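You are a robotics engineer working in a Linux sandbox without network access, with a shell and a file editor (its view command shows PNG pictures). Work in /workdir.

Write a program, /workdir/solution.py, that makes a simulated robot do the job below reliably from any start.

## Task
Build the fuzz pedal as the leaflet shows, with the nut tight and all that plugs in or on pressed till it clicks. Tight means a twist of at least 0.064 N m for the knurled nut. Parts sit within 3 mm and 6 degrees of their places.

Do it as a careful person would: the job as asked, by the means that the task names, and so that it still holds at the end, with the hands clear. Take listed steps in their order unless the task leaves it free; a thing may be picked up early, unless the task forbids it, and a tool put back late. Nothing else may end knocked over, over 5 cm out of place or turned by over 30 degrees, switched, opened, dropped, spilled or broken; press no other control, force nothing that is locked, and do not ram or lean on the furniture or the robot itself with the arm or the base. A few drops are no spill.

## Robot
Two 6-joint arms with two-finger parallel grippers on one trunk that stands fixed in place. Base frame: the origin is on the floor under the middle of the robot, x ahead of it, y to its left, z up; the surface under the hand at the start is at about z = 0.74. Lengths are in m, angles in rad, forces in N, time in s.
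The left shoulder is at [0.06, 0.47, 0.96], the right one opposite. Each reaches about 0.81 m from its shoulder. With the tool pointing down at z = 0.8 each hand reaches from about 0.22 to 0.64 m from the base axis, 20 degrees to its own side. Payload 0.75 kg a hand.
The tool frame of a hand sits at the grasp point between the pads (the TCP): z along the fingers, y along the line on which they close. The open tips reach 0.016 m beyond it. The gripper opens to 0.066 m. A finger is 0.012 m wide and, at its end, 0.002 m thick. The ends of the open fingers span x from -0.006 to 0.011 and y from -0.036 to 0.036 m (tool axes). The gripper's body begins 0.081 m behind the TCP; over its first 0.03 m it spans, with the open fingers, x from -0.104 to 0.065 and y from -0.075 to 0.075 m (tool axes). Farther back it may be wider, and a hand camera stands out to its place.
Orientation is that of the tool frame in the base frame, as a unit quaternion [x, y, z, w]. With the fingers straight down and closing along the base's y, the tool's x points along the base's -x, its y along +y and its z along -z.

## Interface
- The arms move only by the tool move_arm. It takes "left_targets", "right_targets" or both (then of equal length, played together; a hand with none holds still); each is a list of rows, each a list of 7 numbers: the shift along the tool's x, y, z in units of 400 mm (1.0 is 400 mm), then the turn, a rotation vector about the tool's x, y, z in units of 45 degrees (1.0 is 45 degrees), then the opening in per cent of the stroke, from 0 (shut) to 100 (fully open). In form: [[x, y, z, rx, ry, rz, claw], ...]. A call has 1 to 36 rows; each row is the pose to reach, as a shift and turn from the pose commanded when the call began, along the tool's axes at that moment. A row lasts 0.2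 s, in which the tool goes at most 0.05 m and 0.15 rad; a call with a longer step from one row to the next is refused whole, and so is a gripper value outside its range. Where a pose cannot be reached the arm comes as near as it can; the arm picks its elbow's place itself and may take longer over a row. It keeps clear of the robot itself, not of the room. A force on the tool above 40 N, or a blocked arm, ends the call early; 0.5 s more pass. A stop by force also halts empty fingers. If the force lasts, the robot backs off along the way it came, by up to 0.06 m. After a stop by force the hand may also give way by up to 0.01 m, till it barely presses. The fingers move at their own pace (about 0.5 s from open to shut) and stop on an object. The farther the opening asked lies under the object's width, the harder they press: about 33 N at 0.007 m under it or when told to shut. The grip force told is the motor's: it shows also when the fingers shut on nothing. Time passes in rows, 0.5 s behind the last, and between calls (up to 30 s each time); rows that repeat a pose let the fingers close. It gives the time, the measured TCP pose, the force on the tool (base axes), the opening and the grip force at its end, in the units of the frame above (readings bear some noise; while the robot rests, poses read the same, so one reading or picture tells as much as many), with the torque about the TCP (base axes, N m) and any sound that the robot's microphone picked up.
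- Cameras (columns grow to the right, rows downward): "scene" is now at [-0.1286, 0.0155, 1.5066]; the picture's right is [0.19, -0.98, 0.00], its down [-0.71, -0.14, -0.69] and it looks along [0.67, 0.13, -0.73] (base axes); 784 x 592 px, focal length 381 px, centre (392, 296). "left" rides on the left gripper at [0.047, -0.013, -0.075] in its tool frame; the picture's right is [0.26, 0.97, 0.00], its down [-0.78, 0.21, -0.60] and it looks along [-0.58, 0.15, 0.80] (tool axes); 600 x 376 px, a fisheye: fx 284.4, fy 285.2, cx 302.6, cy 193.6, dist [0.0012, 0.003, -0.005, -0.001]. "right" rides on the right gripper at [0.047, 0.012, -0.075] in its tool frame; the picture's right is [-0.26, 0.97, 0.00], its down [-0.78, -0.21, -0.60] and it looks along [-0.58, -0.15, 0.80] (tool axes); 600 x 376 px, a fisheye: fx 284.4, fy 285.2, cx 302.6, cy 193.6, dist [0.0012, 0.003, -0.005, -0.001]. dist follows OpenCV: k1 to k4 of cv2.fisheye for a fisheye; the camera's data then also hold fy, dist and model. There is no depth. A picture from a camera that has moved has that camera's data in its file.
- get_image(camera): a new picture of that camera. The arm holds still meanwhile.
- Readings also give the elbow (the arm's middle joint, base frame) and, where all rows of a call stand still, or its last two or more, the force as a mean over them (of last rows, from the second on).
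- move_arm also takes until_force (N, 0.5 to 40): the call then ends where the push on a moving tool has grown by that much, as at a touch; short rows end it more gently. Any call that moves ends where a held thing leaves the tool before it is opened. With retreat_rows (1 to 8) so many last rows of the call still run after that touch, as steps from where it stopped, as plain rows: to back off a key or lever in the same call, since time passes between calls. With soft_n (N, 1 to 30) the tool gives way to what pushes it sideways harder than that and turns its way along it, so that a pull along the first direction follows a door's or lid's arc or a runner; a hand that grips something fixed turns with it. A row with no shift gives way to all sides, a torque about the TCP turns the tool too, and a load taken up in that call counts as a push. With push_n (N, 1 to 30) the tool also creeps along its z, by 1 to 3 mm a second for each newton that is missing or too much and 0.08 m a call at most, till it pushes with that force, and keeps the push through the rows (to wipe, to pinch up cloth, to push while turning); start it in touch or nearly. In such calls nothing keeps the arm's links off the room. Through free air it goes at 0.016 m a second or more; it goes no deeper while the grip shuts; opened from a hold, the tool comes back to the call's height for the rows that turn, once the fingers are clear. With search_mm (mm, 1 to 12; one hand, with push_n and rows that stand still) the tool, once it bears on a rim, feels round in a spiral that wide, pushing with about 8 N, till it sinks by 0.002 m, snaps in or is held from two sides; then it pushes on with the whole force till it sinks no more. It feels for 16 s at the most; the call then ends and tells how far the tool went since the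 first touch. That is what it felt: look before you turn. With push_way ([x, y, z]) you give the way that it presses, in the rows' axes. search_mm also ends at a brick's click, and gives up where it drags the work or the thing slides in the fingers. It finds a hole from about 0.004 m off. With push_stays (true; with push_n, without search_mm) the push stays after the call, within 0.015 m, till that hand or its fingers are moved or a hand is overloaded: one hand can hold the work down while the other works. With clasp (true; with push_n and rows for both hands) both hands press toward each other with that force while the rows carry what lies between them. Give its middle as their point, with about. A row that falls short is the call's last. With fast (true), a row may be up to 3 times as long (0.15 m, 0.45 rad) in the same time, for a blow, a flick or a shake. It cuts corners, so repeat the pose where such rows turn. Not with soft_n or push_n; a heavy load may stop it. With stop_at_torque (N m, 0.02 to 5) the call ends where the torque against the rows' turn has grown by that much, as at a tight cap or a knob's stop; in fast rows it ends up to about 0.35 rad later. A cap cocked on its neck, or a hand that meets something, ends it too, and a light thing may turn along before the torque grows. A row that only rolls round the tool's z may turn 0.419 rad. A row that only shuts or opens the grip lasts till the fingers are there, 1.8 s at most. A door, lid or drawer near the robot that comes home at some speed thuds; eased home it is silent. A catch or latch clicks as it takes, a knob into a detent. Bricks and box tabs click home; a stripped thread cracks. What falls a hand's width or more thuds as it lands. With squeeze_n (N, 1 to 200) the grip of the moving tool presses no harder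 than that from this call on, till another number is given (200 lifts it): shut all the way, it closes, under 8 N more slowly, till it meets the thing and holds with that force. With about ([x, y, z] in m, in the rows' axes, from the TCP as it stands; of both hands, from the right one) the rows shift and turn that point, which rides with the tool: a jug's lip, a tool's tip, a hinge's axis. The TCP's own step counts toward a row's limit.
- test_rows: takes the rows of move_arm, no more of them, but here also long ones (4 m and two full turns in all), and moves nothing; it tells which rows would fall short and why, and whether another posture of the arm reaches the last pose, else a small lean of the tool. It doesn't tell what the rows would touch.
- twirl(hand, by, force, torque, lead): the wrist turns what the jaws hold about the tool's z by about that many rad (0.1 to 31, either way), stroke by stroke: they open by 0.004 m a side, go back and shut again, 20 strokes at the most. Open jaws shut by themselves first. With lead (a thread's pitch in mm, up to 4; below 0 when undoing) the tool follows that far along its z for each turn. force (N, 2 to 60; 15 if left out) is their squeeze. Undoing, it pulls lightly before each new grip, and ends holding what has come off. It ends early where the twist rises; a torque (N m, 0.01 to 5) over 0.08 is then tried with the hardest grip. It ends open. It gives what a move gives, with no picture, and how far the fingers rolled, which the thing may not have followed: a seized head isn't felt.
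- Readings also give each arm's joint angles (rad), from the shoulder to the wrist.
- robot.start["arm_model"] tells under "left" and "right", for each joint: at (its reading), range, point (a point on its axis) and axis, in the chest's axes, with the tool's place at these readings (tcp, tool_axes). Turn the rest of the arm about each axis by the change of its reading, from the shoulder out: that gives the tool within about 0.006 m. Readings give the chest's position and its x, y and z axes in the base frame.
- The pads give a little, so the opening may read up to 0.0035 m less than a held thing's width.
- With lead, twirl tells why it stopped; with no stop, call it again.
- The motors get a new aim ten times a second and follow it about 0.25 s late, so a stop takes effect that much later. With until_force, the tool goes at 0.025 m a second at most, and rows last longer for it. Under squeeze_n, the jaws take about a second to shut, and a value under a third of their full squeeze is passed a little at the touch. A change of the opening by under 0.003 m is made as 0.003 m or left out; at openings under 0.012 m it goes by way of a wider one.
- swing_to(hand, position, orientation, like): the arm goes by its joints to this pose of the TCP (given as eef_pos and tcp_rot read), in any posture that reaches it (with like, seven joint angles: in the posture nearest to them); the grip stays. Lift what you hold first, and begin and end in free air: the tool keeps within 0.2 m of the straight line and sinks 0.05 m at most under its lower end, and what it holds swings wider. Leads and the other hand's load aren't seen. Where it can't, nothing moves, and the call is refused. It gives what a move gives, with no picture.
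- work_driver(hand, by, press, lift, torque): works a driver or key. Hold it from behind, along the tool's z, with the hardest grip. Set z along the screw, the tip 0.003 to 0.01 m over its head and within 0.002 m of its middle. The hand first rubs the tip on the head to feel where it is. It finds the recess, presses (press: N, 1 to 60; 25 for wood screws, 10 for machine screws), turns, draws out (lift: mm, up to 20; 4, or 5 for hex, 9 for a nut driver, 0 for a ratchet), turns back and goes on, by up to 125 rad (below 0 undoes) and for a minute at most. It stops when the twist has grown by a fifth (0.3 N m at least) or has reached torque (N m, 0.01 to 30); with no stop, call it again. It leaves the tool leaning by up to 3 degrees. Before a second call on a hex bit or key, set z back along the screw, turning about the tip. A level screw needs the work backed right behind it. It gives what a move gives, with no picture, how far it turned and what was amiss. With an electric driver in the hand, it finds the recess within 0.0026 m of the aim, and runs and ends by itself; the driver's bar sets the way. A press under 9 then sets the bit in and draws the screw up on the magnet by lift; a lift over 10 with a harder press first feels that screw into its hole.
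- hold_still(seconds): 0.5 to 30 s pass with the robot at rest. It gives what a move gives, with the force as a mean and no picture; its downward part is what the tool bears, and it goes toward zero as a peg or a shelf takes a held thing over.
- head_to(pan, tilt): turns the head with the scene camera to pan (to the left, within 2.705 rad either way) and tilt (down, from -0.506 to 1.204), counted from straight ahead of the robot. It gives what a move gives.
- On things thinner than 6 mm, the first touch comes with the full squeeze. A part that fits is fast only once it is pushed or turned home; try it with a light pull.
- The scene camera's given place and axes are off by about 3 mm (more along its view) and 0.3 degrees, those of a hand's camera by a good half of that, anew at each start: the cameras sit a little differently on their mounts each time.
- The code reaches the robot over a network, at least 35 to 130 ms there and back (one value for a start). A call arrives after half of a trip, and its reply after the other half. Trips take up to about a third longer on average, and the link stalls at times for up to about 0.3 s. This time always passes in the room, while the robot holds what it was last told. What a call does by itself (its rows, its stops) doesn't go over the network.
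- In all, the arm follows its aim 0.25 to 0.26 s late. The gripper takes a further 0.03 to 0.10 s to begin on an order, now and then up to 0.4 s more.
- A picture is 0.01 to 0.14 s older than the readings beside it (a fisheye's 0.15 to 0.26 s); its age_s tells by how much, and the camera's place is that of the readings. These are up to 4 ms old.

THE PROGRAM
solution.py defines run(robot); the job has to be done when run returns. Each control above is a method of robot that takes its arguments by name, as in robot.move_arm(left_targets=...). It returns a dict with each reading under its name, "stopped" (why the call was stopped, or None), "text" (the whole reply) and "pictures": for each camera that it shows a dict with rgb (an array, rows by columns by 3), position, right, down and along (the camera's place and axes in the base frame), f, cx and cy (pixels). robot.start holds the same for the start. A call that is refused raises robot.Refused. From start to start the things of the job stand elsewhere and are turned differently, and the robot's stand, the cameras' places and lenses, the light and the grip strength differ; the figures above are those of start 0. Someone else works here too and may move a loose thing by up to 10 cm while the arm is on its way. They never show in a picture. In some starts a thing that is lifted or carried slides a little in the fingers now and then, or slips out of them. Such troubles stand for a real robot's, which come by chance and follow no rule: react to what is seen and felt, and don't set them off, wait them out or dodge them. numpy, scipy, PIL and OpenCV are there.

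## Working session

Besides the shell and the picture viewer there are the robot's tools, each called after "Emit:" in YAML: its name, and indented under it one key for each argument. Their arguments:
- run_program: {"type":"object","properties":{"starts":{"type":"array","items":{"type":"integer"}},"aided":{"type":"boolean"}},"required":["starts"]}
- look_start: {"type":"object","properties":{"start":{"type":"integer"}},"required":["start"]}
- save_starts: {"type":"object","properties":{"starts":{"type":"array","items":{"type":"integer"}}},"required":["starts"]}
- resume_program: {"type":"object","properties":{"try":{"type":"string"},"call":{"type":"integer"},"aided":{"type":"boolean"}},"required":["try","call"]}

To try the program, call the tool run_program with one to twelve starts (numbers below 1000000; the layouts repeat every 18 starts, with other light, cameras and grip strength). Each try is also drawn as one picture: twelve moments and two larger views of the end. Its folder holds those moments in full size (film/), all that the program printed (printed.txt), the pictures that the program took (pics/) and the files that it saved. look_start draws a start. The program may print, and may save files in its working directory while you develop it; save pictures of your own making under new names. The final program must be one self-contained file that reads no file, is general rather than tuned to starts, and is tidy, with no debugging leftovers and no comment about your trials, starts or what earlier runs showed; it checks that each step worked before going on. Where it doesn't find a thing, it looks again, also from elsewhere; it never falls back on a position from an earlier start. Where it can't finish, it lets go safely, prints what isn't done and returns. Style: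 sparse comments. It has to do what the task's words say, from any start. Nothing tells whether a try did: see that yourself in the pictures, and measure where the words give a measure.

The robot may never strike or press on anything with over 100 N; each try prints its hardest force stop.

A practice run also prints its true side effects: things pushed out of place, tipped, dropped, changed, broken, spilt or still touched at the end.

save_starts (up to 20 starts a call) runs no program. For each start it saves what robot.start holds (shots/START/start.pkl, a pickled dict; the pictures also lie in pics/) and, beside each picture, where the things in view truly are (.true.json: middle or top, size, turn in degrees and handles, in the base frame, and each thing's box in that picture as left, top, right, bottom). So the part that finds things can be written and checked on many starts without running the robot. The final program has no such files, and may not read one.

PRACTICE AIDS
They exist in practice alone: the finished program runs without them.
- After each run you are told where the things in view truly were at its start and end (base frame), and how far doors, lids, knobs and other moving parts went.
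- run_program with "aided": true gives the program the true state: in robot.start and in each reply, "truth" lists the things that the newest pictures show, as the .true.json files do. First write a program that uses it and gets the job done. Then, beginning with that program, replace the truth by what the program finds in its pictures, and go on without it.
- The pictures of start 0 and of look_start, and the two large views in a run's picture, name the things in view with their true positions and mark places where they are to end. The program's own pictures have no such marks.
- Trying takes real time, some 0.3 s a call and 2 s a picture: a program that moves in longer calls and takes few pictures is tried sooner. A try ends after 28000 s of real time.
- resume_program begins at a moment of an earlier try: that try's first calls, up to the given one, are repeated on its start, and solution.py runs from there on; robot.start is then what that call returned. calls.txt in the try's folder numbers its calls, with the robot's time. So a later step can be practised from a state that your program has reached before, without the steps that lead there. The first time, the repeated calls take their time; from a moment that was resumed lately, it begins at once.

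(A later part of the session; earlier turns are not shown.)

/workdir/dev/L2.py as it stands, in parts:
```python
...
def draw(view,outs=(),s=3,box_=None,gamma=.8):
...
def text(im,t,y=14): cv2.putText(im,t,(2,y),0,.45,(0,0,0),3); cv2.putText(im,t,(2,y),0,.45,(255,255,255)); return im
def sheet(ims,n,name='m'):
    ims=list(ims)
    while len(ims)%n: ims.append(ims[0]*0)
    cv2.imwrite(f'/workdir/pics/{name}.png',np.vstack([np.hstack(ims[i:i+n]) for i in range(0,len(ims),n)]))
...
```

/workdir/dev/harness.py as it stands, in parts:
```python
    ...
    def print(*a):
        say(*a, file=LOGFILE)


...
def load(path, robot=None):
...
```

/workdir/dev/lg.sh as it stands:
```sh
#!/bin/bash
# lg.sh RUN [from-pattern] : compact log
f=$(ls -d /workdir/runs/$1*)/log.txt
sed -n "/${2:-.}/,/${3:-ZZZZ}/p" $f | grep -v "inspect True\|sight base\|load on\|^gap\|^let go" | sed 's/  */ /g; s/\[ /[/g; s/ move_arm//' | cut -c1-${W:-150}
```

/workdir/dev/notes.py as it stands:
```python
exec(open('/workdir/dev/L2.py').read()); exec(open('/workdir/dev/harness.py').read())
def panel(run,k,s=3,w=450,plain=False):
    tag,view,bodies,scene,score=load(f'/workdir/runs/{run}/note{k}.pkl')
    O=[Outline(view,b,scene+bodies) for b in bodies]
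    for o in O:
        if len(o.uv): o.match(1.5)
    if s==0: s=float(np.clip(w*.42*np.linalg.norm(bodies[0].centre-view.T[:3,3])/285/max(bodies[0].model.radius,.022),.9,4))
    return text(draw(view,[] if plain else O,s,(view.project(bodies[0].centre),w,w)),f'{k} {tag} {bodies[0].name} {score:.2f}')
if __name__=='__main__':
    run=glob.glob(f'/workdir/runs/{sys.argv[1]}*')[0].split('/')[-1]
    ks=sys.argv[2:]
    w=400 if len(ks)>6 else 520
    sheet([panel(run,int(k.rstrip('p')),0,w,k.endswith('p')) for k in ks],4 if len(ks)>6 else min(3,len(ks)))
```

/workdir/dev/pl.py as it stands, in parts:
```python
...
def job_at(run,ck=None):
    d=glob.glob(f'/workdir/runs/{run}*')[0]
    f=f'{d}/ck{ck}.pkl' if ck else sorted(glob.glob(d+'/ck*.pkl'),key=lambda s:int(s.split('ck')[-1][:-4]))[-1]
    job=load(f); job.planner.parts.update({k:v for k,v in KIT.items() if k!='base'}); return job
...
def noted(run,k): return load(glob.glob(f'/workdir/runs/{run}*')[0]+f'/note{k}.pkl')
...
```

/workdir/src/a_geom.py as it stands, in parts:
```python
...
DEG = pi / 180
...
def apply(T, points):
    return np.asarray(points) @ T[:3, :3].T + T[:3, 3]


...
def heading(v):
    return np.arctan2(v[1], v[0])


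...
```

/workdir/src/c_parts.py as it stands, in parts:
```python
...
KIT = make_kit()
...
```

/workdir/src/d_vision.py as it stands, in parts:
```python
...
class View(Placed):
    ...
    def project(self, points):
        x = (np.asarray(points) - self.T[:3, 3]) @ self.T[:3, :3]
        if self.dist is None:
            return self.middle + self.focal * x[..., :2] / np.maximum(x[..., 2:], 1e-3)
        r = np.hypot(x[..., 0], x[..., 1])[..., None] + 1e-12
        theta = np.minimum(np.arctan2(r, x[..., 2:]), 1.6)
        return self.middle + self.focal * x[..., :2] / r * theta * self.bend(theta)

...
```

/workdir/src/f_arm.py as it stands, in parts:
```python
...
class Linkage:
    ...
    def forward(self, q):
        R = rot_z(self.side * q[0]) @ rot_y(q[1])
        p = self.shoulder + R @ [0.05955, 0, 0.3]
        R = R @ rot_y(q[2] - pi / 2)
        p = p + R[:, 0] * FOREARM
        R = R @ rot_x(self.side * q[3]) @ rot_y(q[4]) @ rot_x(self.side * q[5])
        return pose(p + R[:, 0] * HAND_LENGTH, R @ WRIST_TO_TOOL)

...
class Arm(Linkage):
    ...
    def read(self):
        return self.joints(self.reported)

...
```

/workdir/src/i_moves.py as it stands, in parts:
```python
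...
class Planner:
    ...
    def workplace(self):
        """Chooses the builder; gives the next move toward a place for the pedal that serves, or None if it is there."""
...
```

View /workdir/pics/m.png

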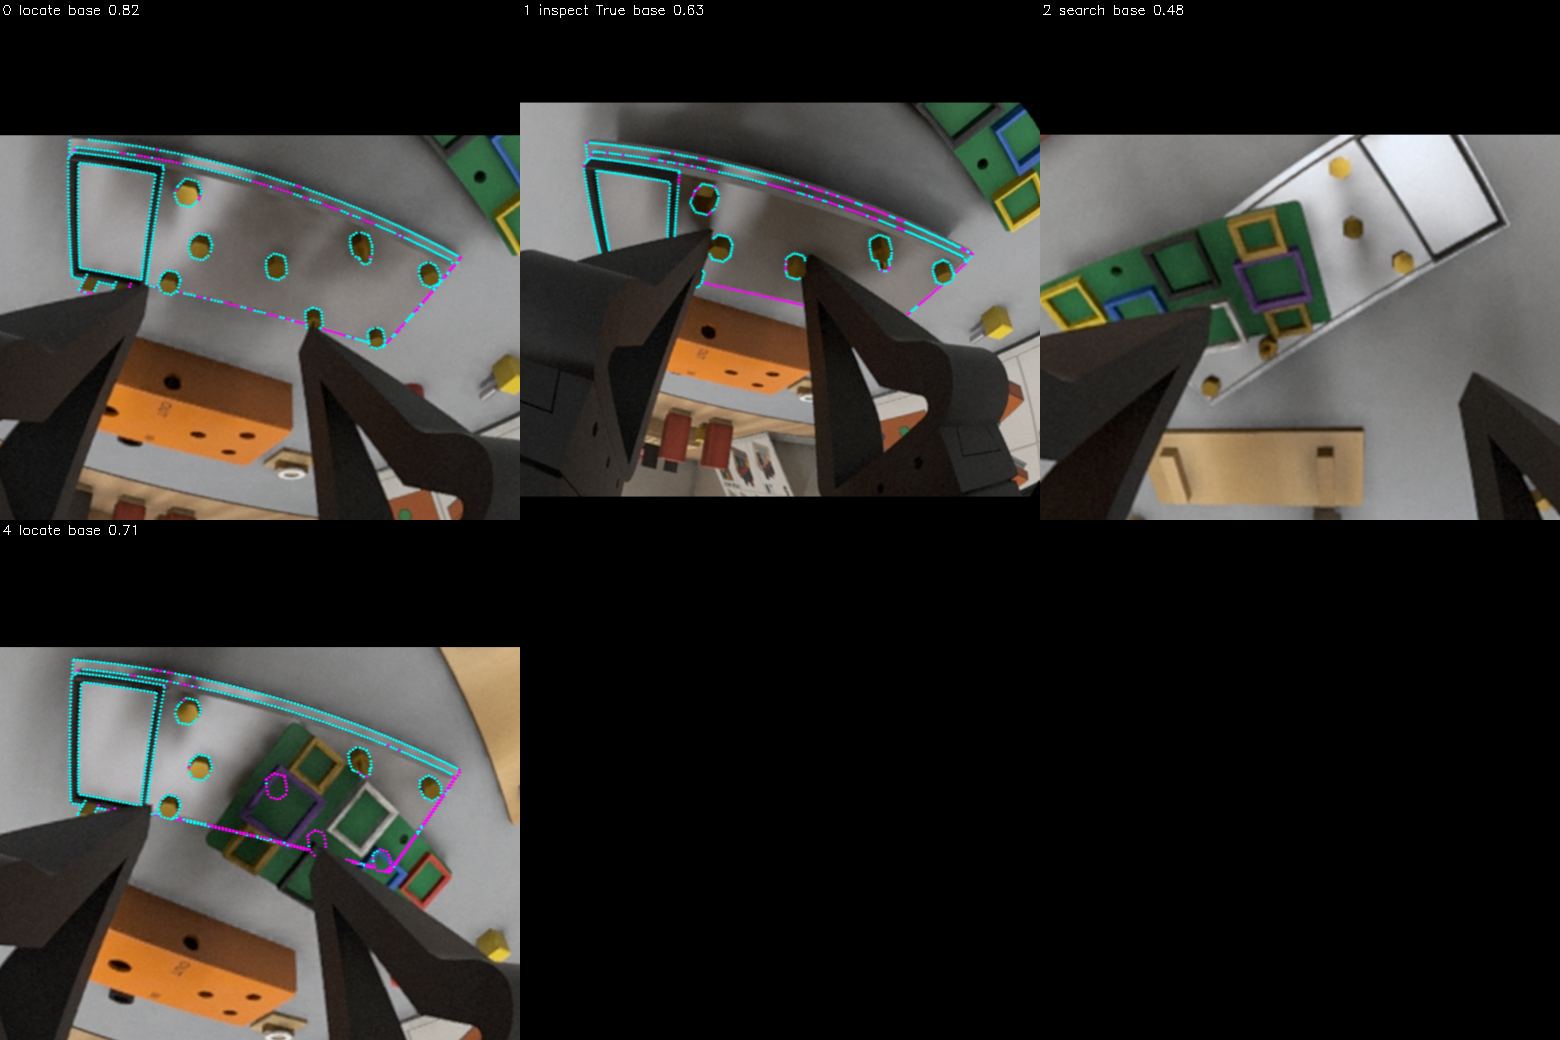

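```bash
cd /workdir && ls runs/054_start36/film | head -20; cat dev/film.py | head -20; cat dev/pl.py; cat runs/054_start36/printed.txt | head; sed -n 1,14p runs/054_start36/log.txt | cut -c1-400
```

```text
00_0s.png
01_30s.png
02_51s.png
03_81s.png
04_139s.png
05_169s.png
06_229s.png
07_290s.png
08_365s.png
09_474s.png
10_563s.png
11_687s.png
import cv2,glob,numpy as np,sys
fs=sorted(glob.glob(f'/workdir/runs/{sys.argv[1]}*/film/*'))
fs=[fs[int(i)] for i in sys.argv[2:]] if sys.argv[2:] else fs
ims=[]
for f in fs:
    im=cv2.imread(f)[140:320,190:430]
    im=cv2.resize(im,(400,300),interpolation=cv2.INTER_CUBIC); cv2.putText(im,f.split('/')[-1],(2,14),0,.45,(0,255,255)); ims.append(im)
while len(ims)%4: ims.append(ims[0]*0)
cv2.imwrite('/workdir/pics/m.png',np.vstack([np.hstack(ims[i:i+4]) for i in range(0,len(ims),4)]))
exec(open('/workdir/dev/L2.py').read()); exec(open('/workdir/dev/harness.py').read())
def job_at(run,ck=None):
    d=glob.glob(f'/workdir/runs/{run}*')[0]
    f=f'{d}/ck{ck}.pkl' if ck else sorted(glob.glob(d+'/ck*.pkl'),key=lambda s:int(s.split('ck')[-1][:-4]))[-1]
    job=load(f); job.planner.parts.update({k:v for k,v in KIT.items() if k!='base'}); return job
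def plan_view(job,extra=()):
    im=np.full((700,1000,3),235,np.uint8)
    px=lambda p:np.c_[500-p[...,1]*1100,(0.76-p[...,0])*1100].astype(np.int32)
    cv2.polylines(im,[px(job.bench.fence.points[job.bench.fence.vertices])],True,(160,160,160))
    for b in job.bench.others()+list(extra):
        for pr in b.model.prisms:
            cv2.fillConvexPoly(im,cv2.convexHull(px(apply(b.T,pr.points))),PALETTE[pr.colour][::-1])
        cv2.putText(im,b.name,tuple(px(b.centre[None])[0]+[8,0]),0,.35,(0,0,0))
    for a in job.arms:
        for r in (.54,.6): cv2.circle(im,tuple(px(a.shoulder[None])[0]),int(r*1100),(0,0,200) if a is job.planner.builder else (200,150,0))
    return im
def noted(run,k): return load(glob.glob(f'/workdir/runs/{run}*')[0]+f'/note{k}.pkl')
def survey_of(run):
    d=glob.glob(f'/workdir/runs/{run}*')[0]
    ck=min(int(s.split('ck')[-1][:-4]) for s in glob.glob(d+'/ck*.pkl'))
    job=job_at(run,ck); L=pickle.load(open(d+'/log.pkl','rb'))[:40]; views=[]
    for a in job.arms:
        a.offsets=np.zeros(6)
        reads=[l[3] for l in L if l[0]==a.hand]
        for f in [f for f in sorted(glob.glob(f'{d}/pics/*_{a.hand}.json')) if '000_' not in f][:13]:
            p=json.load(open(f)); p['rgb']=np.ascontiguousarray(cv2.imread(f[:-4]+'png')[:,:,::-1])
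            T=View(p).T; read=min(reads,key=lambda r:np.linalg.norm(a.camera(r)-T))
            views.append(a.view(p,read,STROKE))
    return job,views
fitted 0 unlatched 0 pops 0 tight False real 751
{'cover': 0.7, 'board': 0.51, 'base': 0.65, 'cap': 0.69, 'red knob': 0.71, 'red pot': 0.7, 'blue pot': 0.72, 'blue knob': 0.71, 'yellow knob': 0.7, 'yellow pot': 0.62, 'battery': 0.5, 'switch': 0.5, 'transistor 1': 0.7, 'transistor 2': 0.68, 'washer': 0.72, 'white jack': 0.69, 'black jack': 0.8, 'nut': 0.51}
== checkpoint 59 survey t=103.2 real=318
  note 0 locate base score 0.82 d [-0.67 -1.41  1.46] [-0.35 -0.01 -0.04]
straddle [ 0.76 -1.88  0.05]
take left base miss [ 0.13 -0.82  0.13] tilt 21
gap 0.035 0.0358 32.6 miss [ 0.13 -0.82  0.13]
  note 1 inspect True base score 0.63 d [-0.58  0.4   0.09] [-0.02 -0.1   0.33]
   [68 move_arm] stopped in row 8 (left hand): the held thing left the tool; the commanded pose is now the measured one
Trouble with placing the base: stopped in row 8 (left hand): the held thing left the tool; the commanded pose is now the measured one
  note 2 search base score 0.48 d [18.05 -3.75 10.44] [0. 0. 0.]
  note 3 search base score 0.51 d [18.05 -3.74 10.4 ] [0. 0. 0.]
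  note 4 locate base score 0.71 d [-0.19 -1.41  0.2 ] [-0.2   0.06  0.13]
straddle [ -0.83   0.98 -11.16]
take left base miss [ -0.83   0.98 -11.16] tilt 14
```

```bash
cd /workdir && python3 dev/film.py 054_start36 3 4 5 6; cat > dev/q.py <<'EOF'
exec(open('/workdir/dev/pl.py').read())
job=job_at('054_start36',59)
m=job.planner.workplace(); print(m.arm.hand, m.body.T[:3,3], m.goal[:3,3], heading(m.body.T[:,0])/DEG, heading(m.goal[:,0])/DEG)
L=pickle.load(open('/workdir/runs/054_start36/log.pkl','rb'))
for l in L[28:40]:
    a=[a for a in job.arms if a.hand==l[0]][0]
    print(l[0], a.forward(l[3]+a.offsets)[:3,3]*1e3, l[4])
EOF
OMP_NUM_THREADS=1 python3 dev/q.py
```

```text
left [0.44 0.01 0.74] [0.34 0.05 0.74] -79.5955982318235 -14.999999999999995
right [ 425.35 -215.25  888.02] [ 4.2  1.7 -1.5]
right [ 364.57 -237.82  885.45] [ 3.6  2.6 -0.3]
right [ 597.74 -372.55  895.48] [-5.2 -0.9 -0.3]
right [ 389.11 -519.81  937.46] [ 3.6  0.3 -0.3]
left [430.39   6.18 800.86] [ 0.4 -1.   1.1]
left [433.59   6.41 785.56] [0.2 0.1 1.6]
left [431.34   7.55 768.05] [-3.6  2.4  4.7]
left [431.93   6.53 767.97] [0.1 1.7 6.1]
left [430.45   8.67 783.88] [ 1.8 -2.2 -4.7]
left [390.23  14.71 839.06] [ 0.3 -0.3 -2.1]
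left [401.71  34.9  826.22] [-1.9  1.7  0.7]
left [364.05  38.6  822.48] [-0.2 -0.5  1.1]
```

View /workdir/pics/m.png

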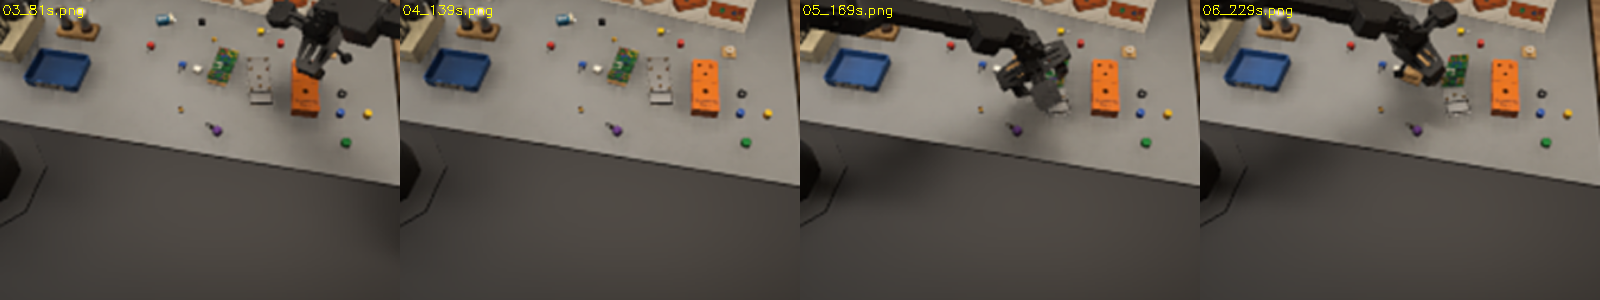

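```bash
cd /workdir && for f in $(grep -l "held thing left" runs/04[5-9]*/log.txt runs/05*/log.txt); do echo "== $f"; grep -B9 "move_arm\] stopped.*held thing" $f | grep "^take\|^gap\|inspect\|stopped\|slid" | sed 's/  */ /g' | cut -c1-125; done; echo; echo all base takes; grep -h -A1 "^take .* base" runs/05[34]*/log.txt | grep "^gap" | awk '{print $3}' | sort | uniq -c
```

```text
== runs/048_start0/log.txt
gap 0.0149 0.016 33.2 miss [ 0.58 -0.24 1.38]
 note 124 inspect True red pot score 0.40 d [-0.85 -0.02 0.03] [-0.06 -0.14 0.13]
 note 125 inspect True red pot score 0.41 d [-0.7 -0.01 0.01] [-0.07 -0.11 0.4 ]
take left red pot miss [-0.32 -0.22 -0.04] tilt 21
gap 0.0149 0.016 32.9 miss [-1.57 -0.46 0.04]
 note 127 inspect True red pot score 0.50 d [ 1.25 -0.04 0.01] [ 0.04 -0.86 0.14]
 [524 move_arm] stopped in row 24 (left hand): the held thing left the tool; the commanded pose is now the measured one
== runs/053_start29/log.txt
take left base miss [-2.86 0.13 -1.71] tilt 7
gap 0.0351 0.0358 25.2 miss [-2.83 0.19 -2.01]
 [71 move_arm] stopped in row 3 (left hand): the held thing left the tool; the commanded pose is now the measured one
== runs/053_start34/log.txt
 slid? 0.7 0.72 [-2.94 0.3 0.44 -0.04 1.17 -0.14]
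 note 23 inspect False transistor 1 score 0.72 d [-2.94 0.3 0.44] [-0.04 1.17 -0.14]
 note 24 inspect True transistor 1 score 0.68 d [ 0.06 -0.03 0. ] [-0.02 0.15 -0.26]
take right transistor 1 miss [-1.76 0.07 0.67] tilt 42
gap 0.0089 0.0088 25.7 miss [-2.35 -0.73 0.77]
 note 26 inspect True transistor 1 score 0.68 d [-1.95 -0.09 -0.03] [ 0. 0.19 -2.31]
 [163 move_arm] stopped in row 25 (right hand): the held thing left the tool; the commanded pose is now the measured one
take right cover miss [ 0.17 0.01 -0.5 ] tilt 6
gap 0.0594 0.06 25.5 miss [-0.19 0.23 -0.22]
 [546 move_arm] stopped in row 3 (right hand): the held thing left the tool; the commanded pose is now the measured one
Trouble with fitting the cover: stopped in row 3 (right hand): the held thing left the tool; the commanded pose is now the me
take right cover miss [-0.3 0.31 0.31] tilt 6
gap 0.0594 0.06 26.3 miss [0.2 0.17 1.02]
 note 124 inspect True cover score 0.61 d [-0.02 -0.26 0.19] [0.16 0.25 0.27]
 [560 move_arm] stopped in row 6 (right hand): the held thing left the tool; the commanded pose is now the measured one
== runs/054_start36/log.txt
take left base miss [ 0.13 -0.82 0.13] tilt 21
gap 0.035 0.0358 32.6 miss [ 0.13 -0.82 0.13]
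 note 1 inspect True base score 0.63 d [-0.58 0.4 0.09] [-0.02 -0.1 0.33]
 [68 move_arm] stopped in row 8 (left hand): the held thing left the tool; the commanded pose is now the measured one
== runs/054_start39/log.txt
take left board miss [-0.25 0.35 0.84] tilt 14
gap 0.051 0.052000000000000005 33.2 miss [-0.25 0.35 0.84]
 note 25 inspect True board score 0.67 d [-1.02 0.11 0.18] [-0.67 -0.08 0.25]
 slid? 0.48 0.66 [ 0.44 0.15 6.86 -0.04 0.58 -0.14]
 note 26 inspect False board score 0.66 d [0.44 0.15 6.86] [-0.04 0.58 -0.14]
 slid? 0.53 0.6 [ 0.56 0.13 6.77 0.03 0.56 -0.14]
 note 27 inspect False board score 0.53 d [0.42 0.18 6.11] [ 0.04 -0.38 -0.19]
 [160 move_arm] stopped in row 17 (left hand): the held thing left the tool; the commanded pose is now the measured one
== runs/054_start46/log.txt
take right base miss [-0.09 0.08 0.02] tilt 7
gap 0.0352 0.0358 32.8 miss [-0.09 0.08 0.02]
 note 1 inspect True base score 0.61 d [ 0.1 -0.19 -0.36] [-0.22 -0.48 -0.52]
 [68 move_arm] stopped in row 8 (right hand): the held thing left the tool; the commanded pose is now the measured one
== runs/054_start47/log.txt
take left base miss [ 1.56 1.62 -0.38] tilt 7
gap 0.0354 0.0358 23.4 miss [ 1.56 1.62 -0.38]
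 note 6 inspect True base score 0.62 d [-0.36 0.26 -0.22] [-0.11 0.54 -0.49]
 [78 move_arm] stopped in row 5 (left hand): the held thing left the tool; the commanded pose is now the measured one

all base takes
     33 0.0358
      1 0.06
```

```bash
cd /workdir && dev/lg.sh 054_start39 "= board" | head -50; python3 dev/film.py 054_start39 4 5 6 7 8 9 10 11
```

```text
===== board
 note 24 locate board score 0.67 d [1.05 1.15 0.51] [-0.21 0.13 0.22]
straddle [0.38 -0.79 0.34]
take left board miss [-0.25 0.35 0.84] tilt 14
 slid? 0.48 0.66 [0.44 0.15 6.86 -0.04 0.58 -0.14]
 note 26 inspect False board score 0.66 d [0.44 0.15 6.86] [-0.04 0.58 -0.14]
SLID
 slid? 0.53 0.6 [0.56 0.13 6.77 0.03 0.56 -0.14]
 note 27 inspect False board score 0.53 d [0.42 0.18 6.11] [0.04 -0.38 -0.19]
 [160] stopped in row 17 (left hand): the held thing left the tool; the commanded pose is now the measured one
Trouble with fitting the board: stopped in row 17 (left hand): the held thing left the tool; the commanded pose is now the measured one
Not done: the board cannot be found. Still to fit: board, transistor 1, transistor 2, black jack, white jack, blue pot, yellow pot, red pot, switch, c
```

View /workdir/pics/m.png

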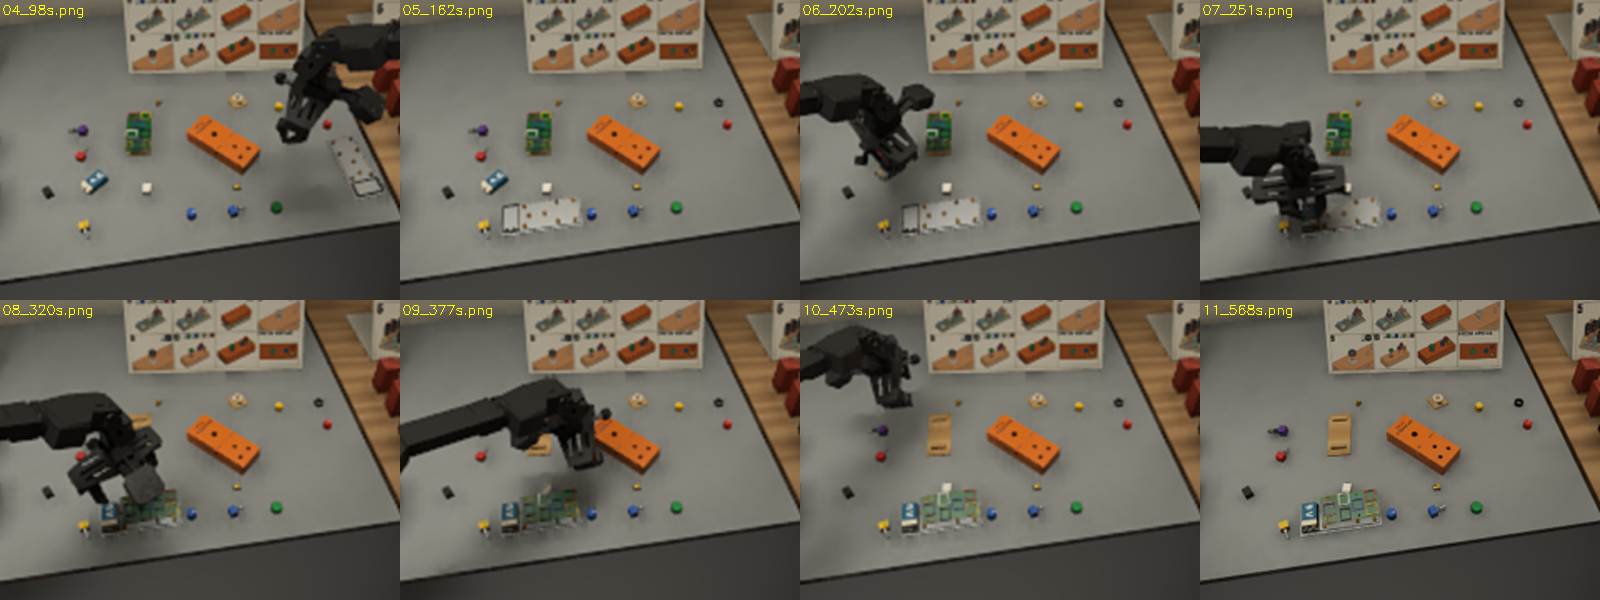

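```bash
cd /workdir && W=120 dev/lg.sh 054_start37 "= board" | grep -v "^ENTER\|^straddle" | head -100
```

```text
===== board
 note 6 locate board score 0.70 d [1.13 0.82 1.13] [0.09 -0.06 0.02]
take right board miss [-0.45 -0.03 3.82] tilt 21
Trouble with fitting the board: the board sits badly in the fingers
put [-0.37 -1.06 -0.04] [0.3 0.2 4.6] tilt 21
 note 9 locate board score 0.68 d [0.19 -0.08 0.63] [0.21 -0.03 -0.08]
take right board miss [-0.08 1.34 0.44] tilt 21
ABOVE [0.03 0.64 8.07]
ABOVE [-0.69 0.8 8.03]
PRESS 8 [0.08 0.34 1.75] [-0.7 -1.1 11.1]
PRESS 14 [0.06 0.36 1.5 ] [1.8 1.5 16.8]
 [138] heard: snap
PRESS 20 [0.1 0.28 0.04] [3.7 2.9 20.3]
== checkpoint 143 board t=244.9 real=363
===== transistor 1
 note 19 locate transistor 1 score 0.71 d [-0.23 -1.6 -0.17] [-0.05 -0.4 1.4 ]
take left transistor 1 miss [0.2 0.95 -0.43] tilt 42
put [0.21 -0.96 2.22] [2.5 0.7 5. ] tilt 35
 note 22 locate transistor 1 score 0.67 d [0.18 -0.06 0.04] [-0.02 0.16 -0.81]
take right transistor 1 miss [-1.62 -0.12 -0.04] tilt 14
 slid? 0.31 0.4 [0.91 -0.07 -0.3 1.24 -2.49 -1.37]
ABOVE [-0.99 0.69 5.59]
PRESS 8 [-1.21 0.21 0.69] [2.7 2.7 6.2]
PRESS 14 [-1.62 0.25 -0.39] [2.1 3.1 13.8]
PRESS 20 [-2.31 0.23 -1.02] [1.4 1.9 21.3]
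PRESS 26 [-2.48 0.26 -1.18] [3.4 4.7 29.2]
 slid? 0.28 0.35 [2.6 -0.24 -0.72 2.31 11.81 -4.53]
 slid? 0.12 0.36 [3.09 -0.5 0.96 -1.94 16.86 -0.75]
ABOVE [-0.94 -0.61 4.81]
PRESS 8 [-0.48 0.27 0.29] [2.1 1.8 12.4]
PRESS 14 [-0.51 0.32 0.18] [1.4 2.9 16.9]
PRESS 20 [-0.56 0.29 -0.04] [1.8 3.8 22.9]
PRESS 26 [-0.6 0.34 -0.14] [2.1 5.2 30. ]
 slid? 0.29 0.43 [2.51 -0.3 -1.01 1.4 9.84 -4.6 ]
 slid? 0.32 0.38 [6.03 -0.11 -1.67 -3.1 27.8 8.16]
AGAIN [-1.13 -1.12 4.3 ]
 slid? 0.2 0.44 [5.03 -0.09 -1.23 -0.9 -6.17 -1.53]
 note 38 inspect False transistor 1 score 0.44 d [5.03 -0.09 -1.23] [-0.9 -6.17 -1.53]
SLID
 slid? 0.26 0.53 [5.75 -0.21 -1.67 0.28 26.49 -1.26]
 slid? 0.26 0.46 [0.61 0.06 3.85 -0.09 12.4 -5.28]
AGAIN [0.11 -1.55 5.38]
 slid? 0.22 0.39 [4.16 -0.28 2.5 0.71 -5.08 -4.46]
ABOVE [-0.31 0.45 5.42]
PRESS 8 [-0.28 1.08 1.44] [-0.5 -0.8 11. ]
PRESS 14 [-0.53 1.2 1.21] [-0.6 -0.7 17.2]
PRESS 20 [-0.73 1.1 1.25] [1.1 1. 24.7]
PRESS 26 [-1.1 1.13 1.04] [2.5 2. 29.4]
 slid? 0.22 0.38 [3.49 -0.13 -0.82 0.94 16.56 -4.91]
 slid? 0.26 0.37 [2.13 -0.74 1.28 1.5 14.63 -5.49]
AGAIN [-0.4 -1.5 4.37]
 slid? 0.23 0.43 [4.32 -0.21 -0.77 0.5 21.54 -4.13]
 slid? 0.32 0.44 [2.48 -0.2 0.52 0.21 14.36 -6.22]
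ABOVE [-0.01 1.22 6.02]
PRESS 8 [0.14 1.3 1.79] [2. 1.6 11. ]
PRESS 14 [-0.12 1.54 1.64] [2. 1.2 15.6]
PRESS 20 [-0.42 1.66 1.38] [1.5 1.1 24.6]
PRESS 26 [-3.58 1.75 -0.52] [0.9 -0.3 26.4]
 slid? 0.17 0.41 [4.58 0.02 -0.1 0.25 -11.31 -6.2 ]
 note 56 inspect False transistor 1 score 0.41 d [4.58 0.02 -0.1 ] [0.25 -11.31 -6.2 ]
SLID
 slid? 0.23 0.4 [6.61 -0.41 -2.35 2.69 23.6 -4.26]
 slid? 0.28 0.46 [6.47 -0.39 -1.11 0.69 28.77 -5.05]
ABOVE [-0.02 0.64 5.89]
PRESS 8 [0.44 1.28 4.08] [0. -0.1 11.9]
PRESS 14 [0.37 1.32 3.81] [-1.4 1.3 17.1]
 slid? 0.27 0.39 [6.43 -0.39 -0.3 2.24 3.65 -3.32]
 slid? 0.26 0.47 [6.45 -0.11 -1.85 1.17 24.61 -7.73]
AGAIN [-0.88 -1.27 5.61]
 slid? 0.23 0.5 [5.78 -0.19 0.6 0.5 30.29 -5.51]
ABOVE [-0.11 -0.3 3.51]
PRESS 8 [0.07 -0.26 2.3 ] [-1.8 -1.1 13. ]
PRESS 14 [0.02 -0.29 2.22] [-0.1 1.7 17.4]
PRESS 20 [-0.13 -0.3 2.04] [-0.1 1.4 25.7]
PRESS 26 [-0.27 -0.21 1.87] [-0.4 2.6 30.4]
 slid? 0.28 0.51 [6.26 -0.07 -2.14 0.41 22.88 -7.13]
ABOVE [-0.28 -0.81 4.84]
PRESS 8 [0.03 0.9 2.52] [1.6 3.2 13.2]
PRESS 14 [-0.21 0.97 2.28] [1.5 2. 17.4]
PRESS 20 [-7.61 0.87 -3.01] [-0.6 2.7 19.3]
 slid? 0.1 0.36 [1.83 -0.03 0.1 -0.71 -8.23 -1.77]
 slid? 0.27 0.29 [4.85 -0.41 0.72 -2.72 -18.67 0.16]
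AGAIN [1.47 0.48 6.38]
 slid? 0.16 0.34 [1.31 -0.28 -1.74 -1.18 -11.18 -2.41]
 slid? 0.14 0.31 [0.91 -0.1 1.61 -1.58 -9.08 -3.71]
AGAIN [0.13 -1.62 4.82]
 slid? 0.09 0.3 [0.96 0.05 -1.19 -0.42 -14.1 -2.84]
 slid? 0.21 0.28 [-3.29 -0.12 -0.25 -0.44 -15.99 -2.09]
AGAIN [0.94 1.26 6.09]
ABOVE [1.67 -0.02 18.52]
PRESS 8 [-0.71 -0.25 -1.44] [1.5 1.5 11.7]
PRESS 14 [-0.84 -0.19 -1.67] [2. 2.1 16.8]
PRESS 20 [-0.79 -0.21 -1.95] [0.8 0.4 23.2]
PRESS 26 [-0.86 -0.17 -2.15] [2.5 3. 29.1]
PUSH transistor 1 8 [0.61 0.87 1.07] [2.3 3. 12.4]
PUSH transistor 1 14 [0.55 0.77 0.97] [0.1 1.8 17.6]
PUSH transistor 1 20 [0.63 0.67 0.76] [-0.1 0.4 23.1]
PUSH transistor 1 24 [0.55 0.51 0.64] [-0.2 0.3 26. ]
PUSH transistor 1 8 [-0.07 -0.37 1.37] [-0.9 -0.4 13.5]
PUSH transistor 1 14 [-0.05 -0.83 1.15] [1.3 2. 18.3]
```

```bash
cd /workdir && python3 dev/notes.py 054_start37 19p 19 20p 21p 22p 22 23p 24p
```

```text
(no output)
```

View /workdir/pics/m.png

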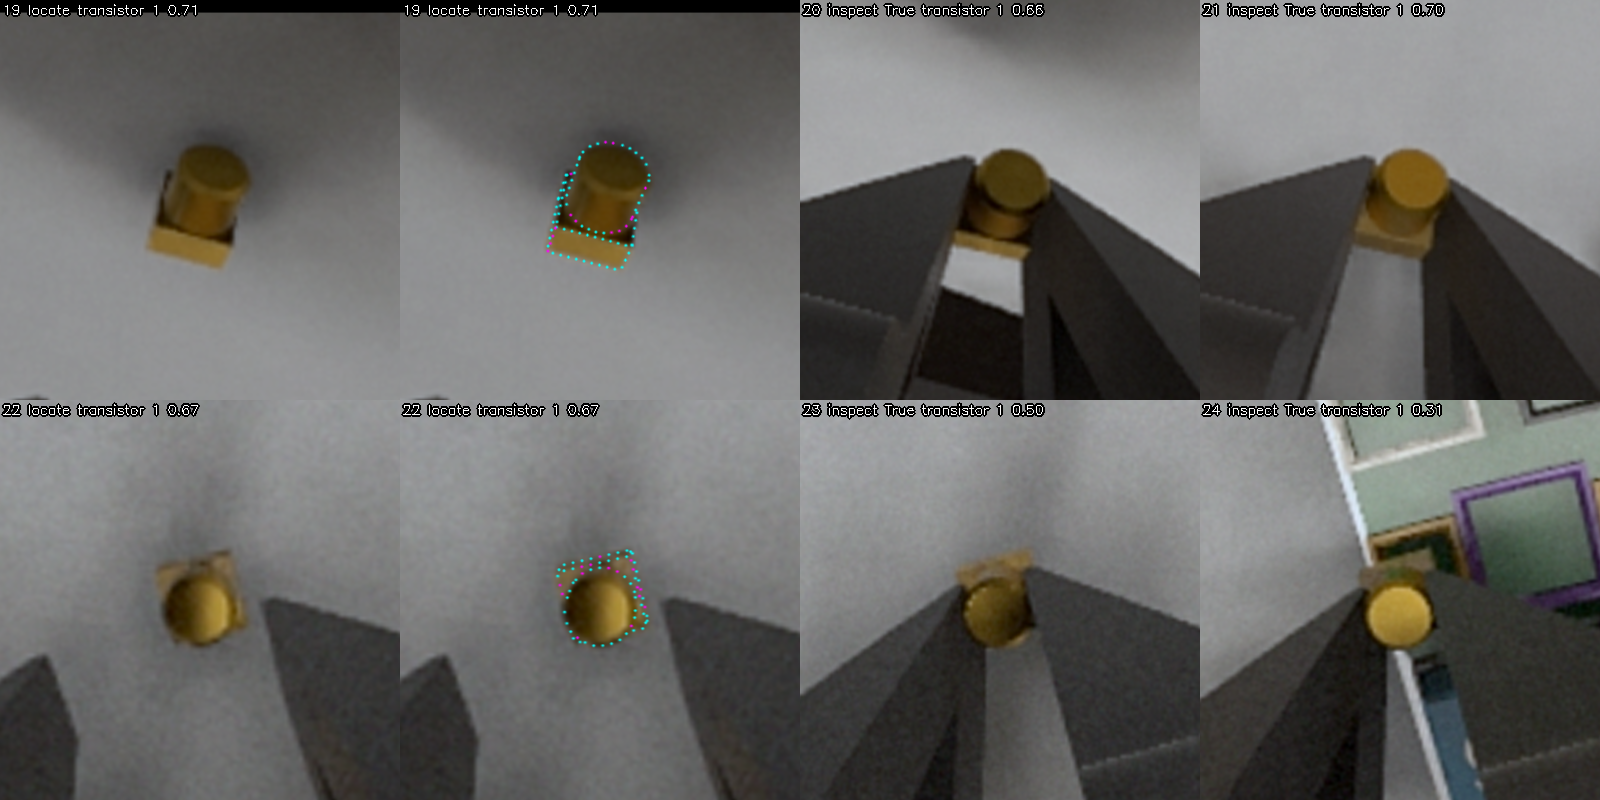

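```bash
cd /workdir && grep -n "note" runs/054_start37/log.txt | sed -n '25,32p;78,100p' | cut -c1-120;  W=120 dev/lg.sh 054_start37 "= battery" "= board"; W=120 dev/lg.sh 054_start37 "= board" | grep -v "^ENTER\|^straddle\|slid" | tail -42 | grep -v "PUSH.* \(8\|14\|20\) "
```

```text
78:  note 24 inspect True transistor 1 score 0.31 d [ 0.99 -0.11  0.01] [-0.03 -0.27 -1.08]
79:  note 25 sight base score 0.63 d [-0.05  0.25  0.59] [-0.66 -0.42 -0.56]
81:  note 26 inspect True transistor 1 score 0.38 d [0.8  0.18 0.01] [ 0.02 -0.06 -1.63]
82:  note 27 sight base score 0.62 d [ 0.07 -0.08  0.33] [-0.28 -0.14 -0.11]
91:  note 28 inspect True transistor 1 score 0.28 d [-0.12 -0.16 -0.01] [-0.11 -0.04 -5.47]
92:  note 29 sight base score 0.61 d [-0.89 -0.13 -0.74] [0.1  0.07 0.29]
95:  note 30 inspect True transistor 1 score 0.36 d [ 3.09 -0.5   0.96] [-1.94 16.86 -0.75]
96:  note 31 sight base score 0.61 d [-0.1   0.69  0.28] [0.24 0.07 0.1 ]
221:  note 77 sight base score 0.60 d [0.26 0.47 0.07] [0.46 0.05 0.26]
225:  note 78 inspect True transistor 1 score 0.34 d [ 1.31 -0.28 -1.74] [ -1.18 -11.18  -2.41]
226:  note 79 sight base score 0.59 d [-0.32 -0.34  0.39] [-0.29  0.03 -0.21]
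229:  note 80 inspect True transistor 1 score 0.31 d [ 0.91 -0.1   1.61] [-1.58 -9.08 -3.71]
230:  note 81 sight base score 0.59 d [ 0.04  0.22 -0.27] [ 0.23 -0.11  0.15]
234:  note 82 inspect True transistor 1 score 0.30 d [ 0.96  0.05 -1.19] [ -0.42 -14.1   -2.84]
235:  note 83 sight base score 0.63 d [ 0.23 -0.03 -0.09] [-0.14  0.05 -0.03]
238:  note 84 inspect True transistor 1 score 0.21 d [ 0.7  -0.02  0.01] [-0.04 -0.04  1.47]
239:  note 85 sight base score 0.60 d [-0.19  0.2  -0.17] [ 0.18 -0.09  0.1 ]
249:  note 86 sight base score 0.65 d [ 1.31 -2.24  0.07] [-0.03 -0.09  0.37]
254:  note 87 sight base score 0.66 d [-0.19  0.26 -0.2 ] [ 0.16 -0.05  0.07]
260:  note 88 locate transistor 1 score 0.40 d [-2.79  2.84  0.  ] [ 0.    0.06 -0.78]
265:  note 89 search transistor 1 score 0.35 d [-167.9   -84.22    4.84] [0. 0. 0.]
266:  note 90 search transistor 1 score 0.29 d [332.83 -40.25   4.91] [0. 0. 0.]
267:  note 91 search transistor 1 score 0.53 d [357.9  -51.66   4.98] [0. 0. 0.]
269:  note 92 search transistor 1 score 0.54 d [ 5.44 16.6   4.94] [0. 0. 0.]
270:  note 93 search transistor 1 score 0.48 d [ 40.07 -27.58   4.96] [0. 0. 0.]
271:  note 94 search transistor 1 score 0.37 d [  10.08 -244.58    4.93] [0. 0. 0.]
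272:  note 95 search transistor 1 score 0.31 d [-527.68   81.92    4.95] [0. 0. 0.]
273:  note 96 search transistor 1 score 0.30 d [-526.19  214.21    4.94] [0. 0. 0.]
===== battery
 note 0 locate battery score 0.72 d [0.59 -0.39 0.02] [-0.07 -0.13 0.05]
straddle [0.6 -0.12 0.39]
take left battery miss [1.77 -0.74 0.78] tilt 7
ABOVE [0.18 0.82 4.86]
ENTER -1.0 [-0.21 -0.36 1.09] [-4. 9. 3.6]
PRESS 8 [-0.06 -0.37 0.98] [-0.4 1.8 10.1]
PRESS 14 [-0.06 -0.17 0.68] [1. -2. 16.4]
 [78] heard: snap
PRESS 20 [0.33 -0.1 -0.15] [2.7 -4.9 21.8]
== checkpoint 83 battery t=166.2 real=326
===== board
PRESS 8 [0.44 1.28 4.08] [0. -0.1 11.9]
PRESS 14 [0.37 1.32 3.81] [-1.4 1.3 17.1]
AGAIN [-0.88 -1.27 5.61]
ABOVE [-0.11 -0.3 3.51]
PRESS 8 [0.07 -0.26 2.3 ] [-1.8 -1.1 13. ]
PRESS 14 [0.02 -0.29 2.22] [-0.1 1.7 17.4]
PRESS 20 [-0.13 -0.3 2.04] [-0.1 1.4 25.7]
PRESS 26 [-0.27 -0.21 1.87] [-0.4 2.6 30.4]
ABOVE [-0.28 -0.81 4.84]
PRESS 8 [0.03 0.9 2.52] [1.6 3.2 13.2]
PRESS 14 [-0.21 0.97 2.28] [1.5 2. 17.4]
PRESS 20 [-7.61 0.87 -3.01] [-0.6 2.7 19.3]
AGAIN [1.47 0.48 6.38]
AGAIN [0.13 -1.62 4.82]
AGAIN [0.94 1.26 6.09]
ABOVE [1.67 -0.02 18.52]
PRESS 8 [-0.71 -0.25 -1.44] [1.5 1.5 11.7]
PRESS 14 [-0.84 -0.19 -1.67] [2. 2.1 16.8]
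PRESS 20 [-0.79 -0.21 -1.95] [0.8 0.4 23.2]
PRESS 26 [-0.86 -0.17 -2.15] [2.5 3. 29.1]
PUSH transistor 1 24 [0.55 0.51 0.64] [-0.2 0.3 26. ]
PUSH transistor 1 24 [0.1 -0.89 0.53] [0.9 3.3 29.6]
DISOWN transistor 1
 note 88 locate transistor 1 score 0.40 d [-2.79 2.84 0. ] [0. 0.06 -0.78]
take right transistor 1 miss [-0.75 1.27 1.86] tilt 0
Trouble with fitting the transistor 1: the transistor 1 is not in the fingers
 note 89 search transistor 1 score 0.35 d [-167.9 -84.22 4.84] [0. 0. 0.]
 note 90 search transistor 1 score 0.29 d [332.83 -40.25 4.91] [0. 0. 0.]
 note 91 search transistor 1 score 0.53 d [357.9 -51.66 4.98] [0. 0. 0.]
Trouble with fitting the transistor 1: no hand can take the transistor 1
 note 92 search transistor 1 score 0.54 d [5.44 16.6 4.94] [0. 0. 0.]
 note 93 search transistor 1 score 0.48 d [40.07 -27.58 4.96] [0. 0. 0.]
 note 94 search transistor 1 score 0.37 d [10.08 -244.58 4.93] [0. 0. 0.]
 note 95 search transistor 1 score 0.31 d [-527.68 81.92 4.95] [0. 0. 0.]
 note 96 search transistor 1 score 0.30 d [-526.19 214.21 4.94] [0. 0. 0.]
Not done: the transistor 1 cannot be found. Still to fit: transistor 1, transistor 2, black jack, white jack, blue pot, 
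```

```bash
cd /workdir && cat > dev/q.py <<'EOF'
exec(open('/workdir/dev/pl.py').read())
run=sys.argv[1]; name=sys.argv[2]; ims=[]
for k in sys.argv[3:]:
    tag,view,bodies,scene,score=noted(run,int(k))
    ped=[b for b in bodies+scene if b.name=='base'][0]
    c=apply(ped.T,KIT[name].place[:3,3]+[0,0,0.005])
    ims.append(text(draw(view,[],5,(view.project(c),400,400)),f'{k} {tag}'))
sheet(ims,4)
EOF
cp dev/q.py dev/at.py; python3 dev/at.py 054_start37 "transistor 1" 25 27 29 31 85 86 87 88
```

```text
(no output)
```

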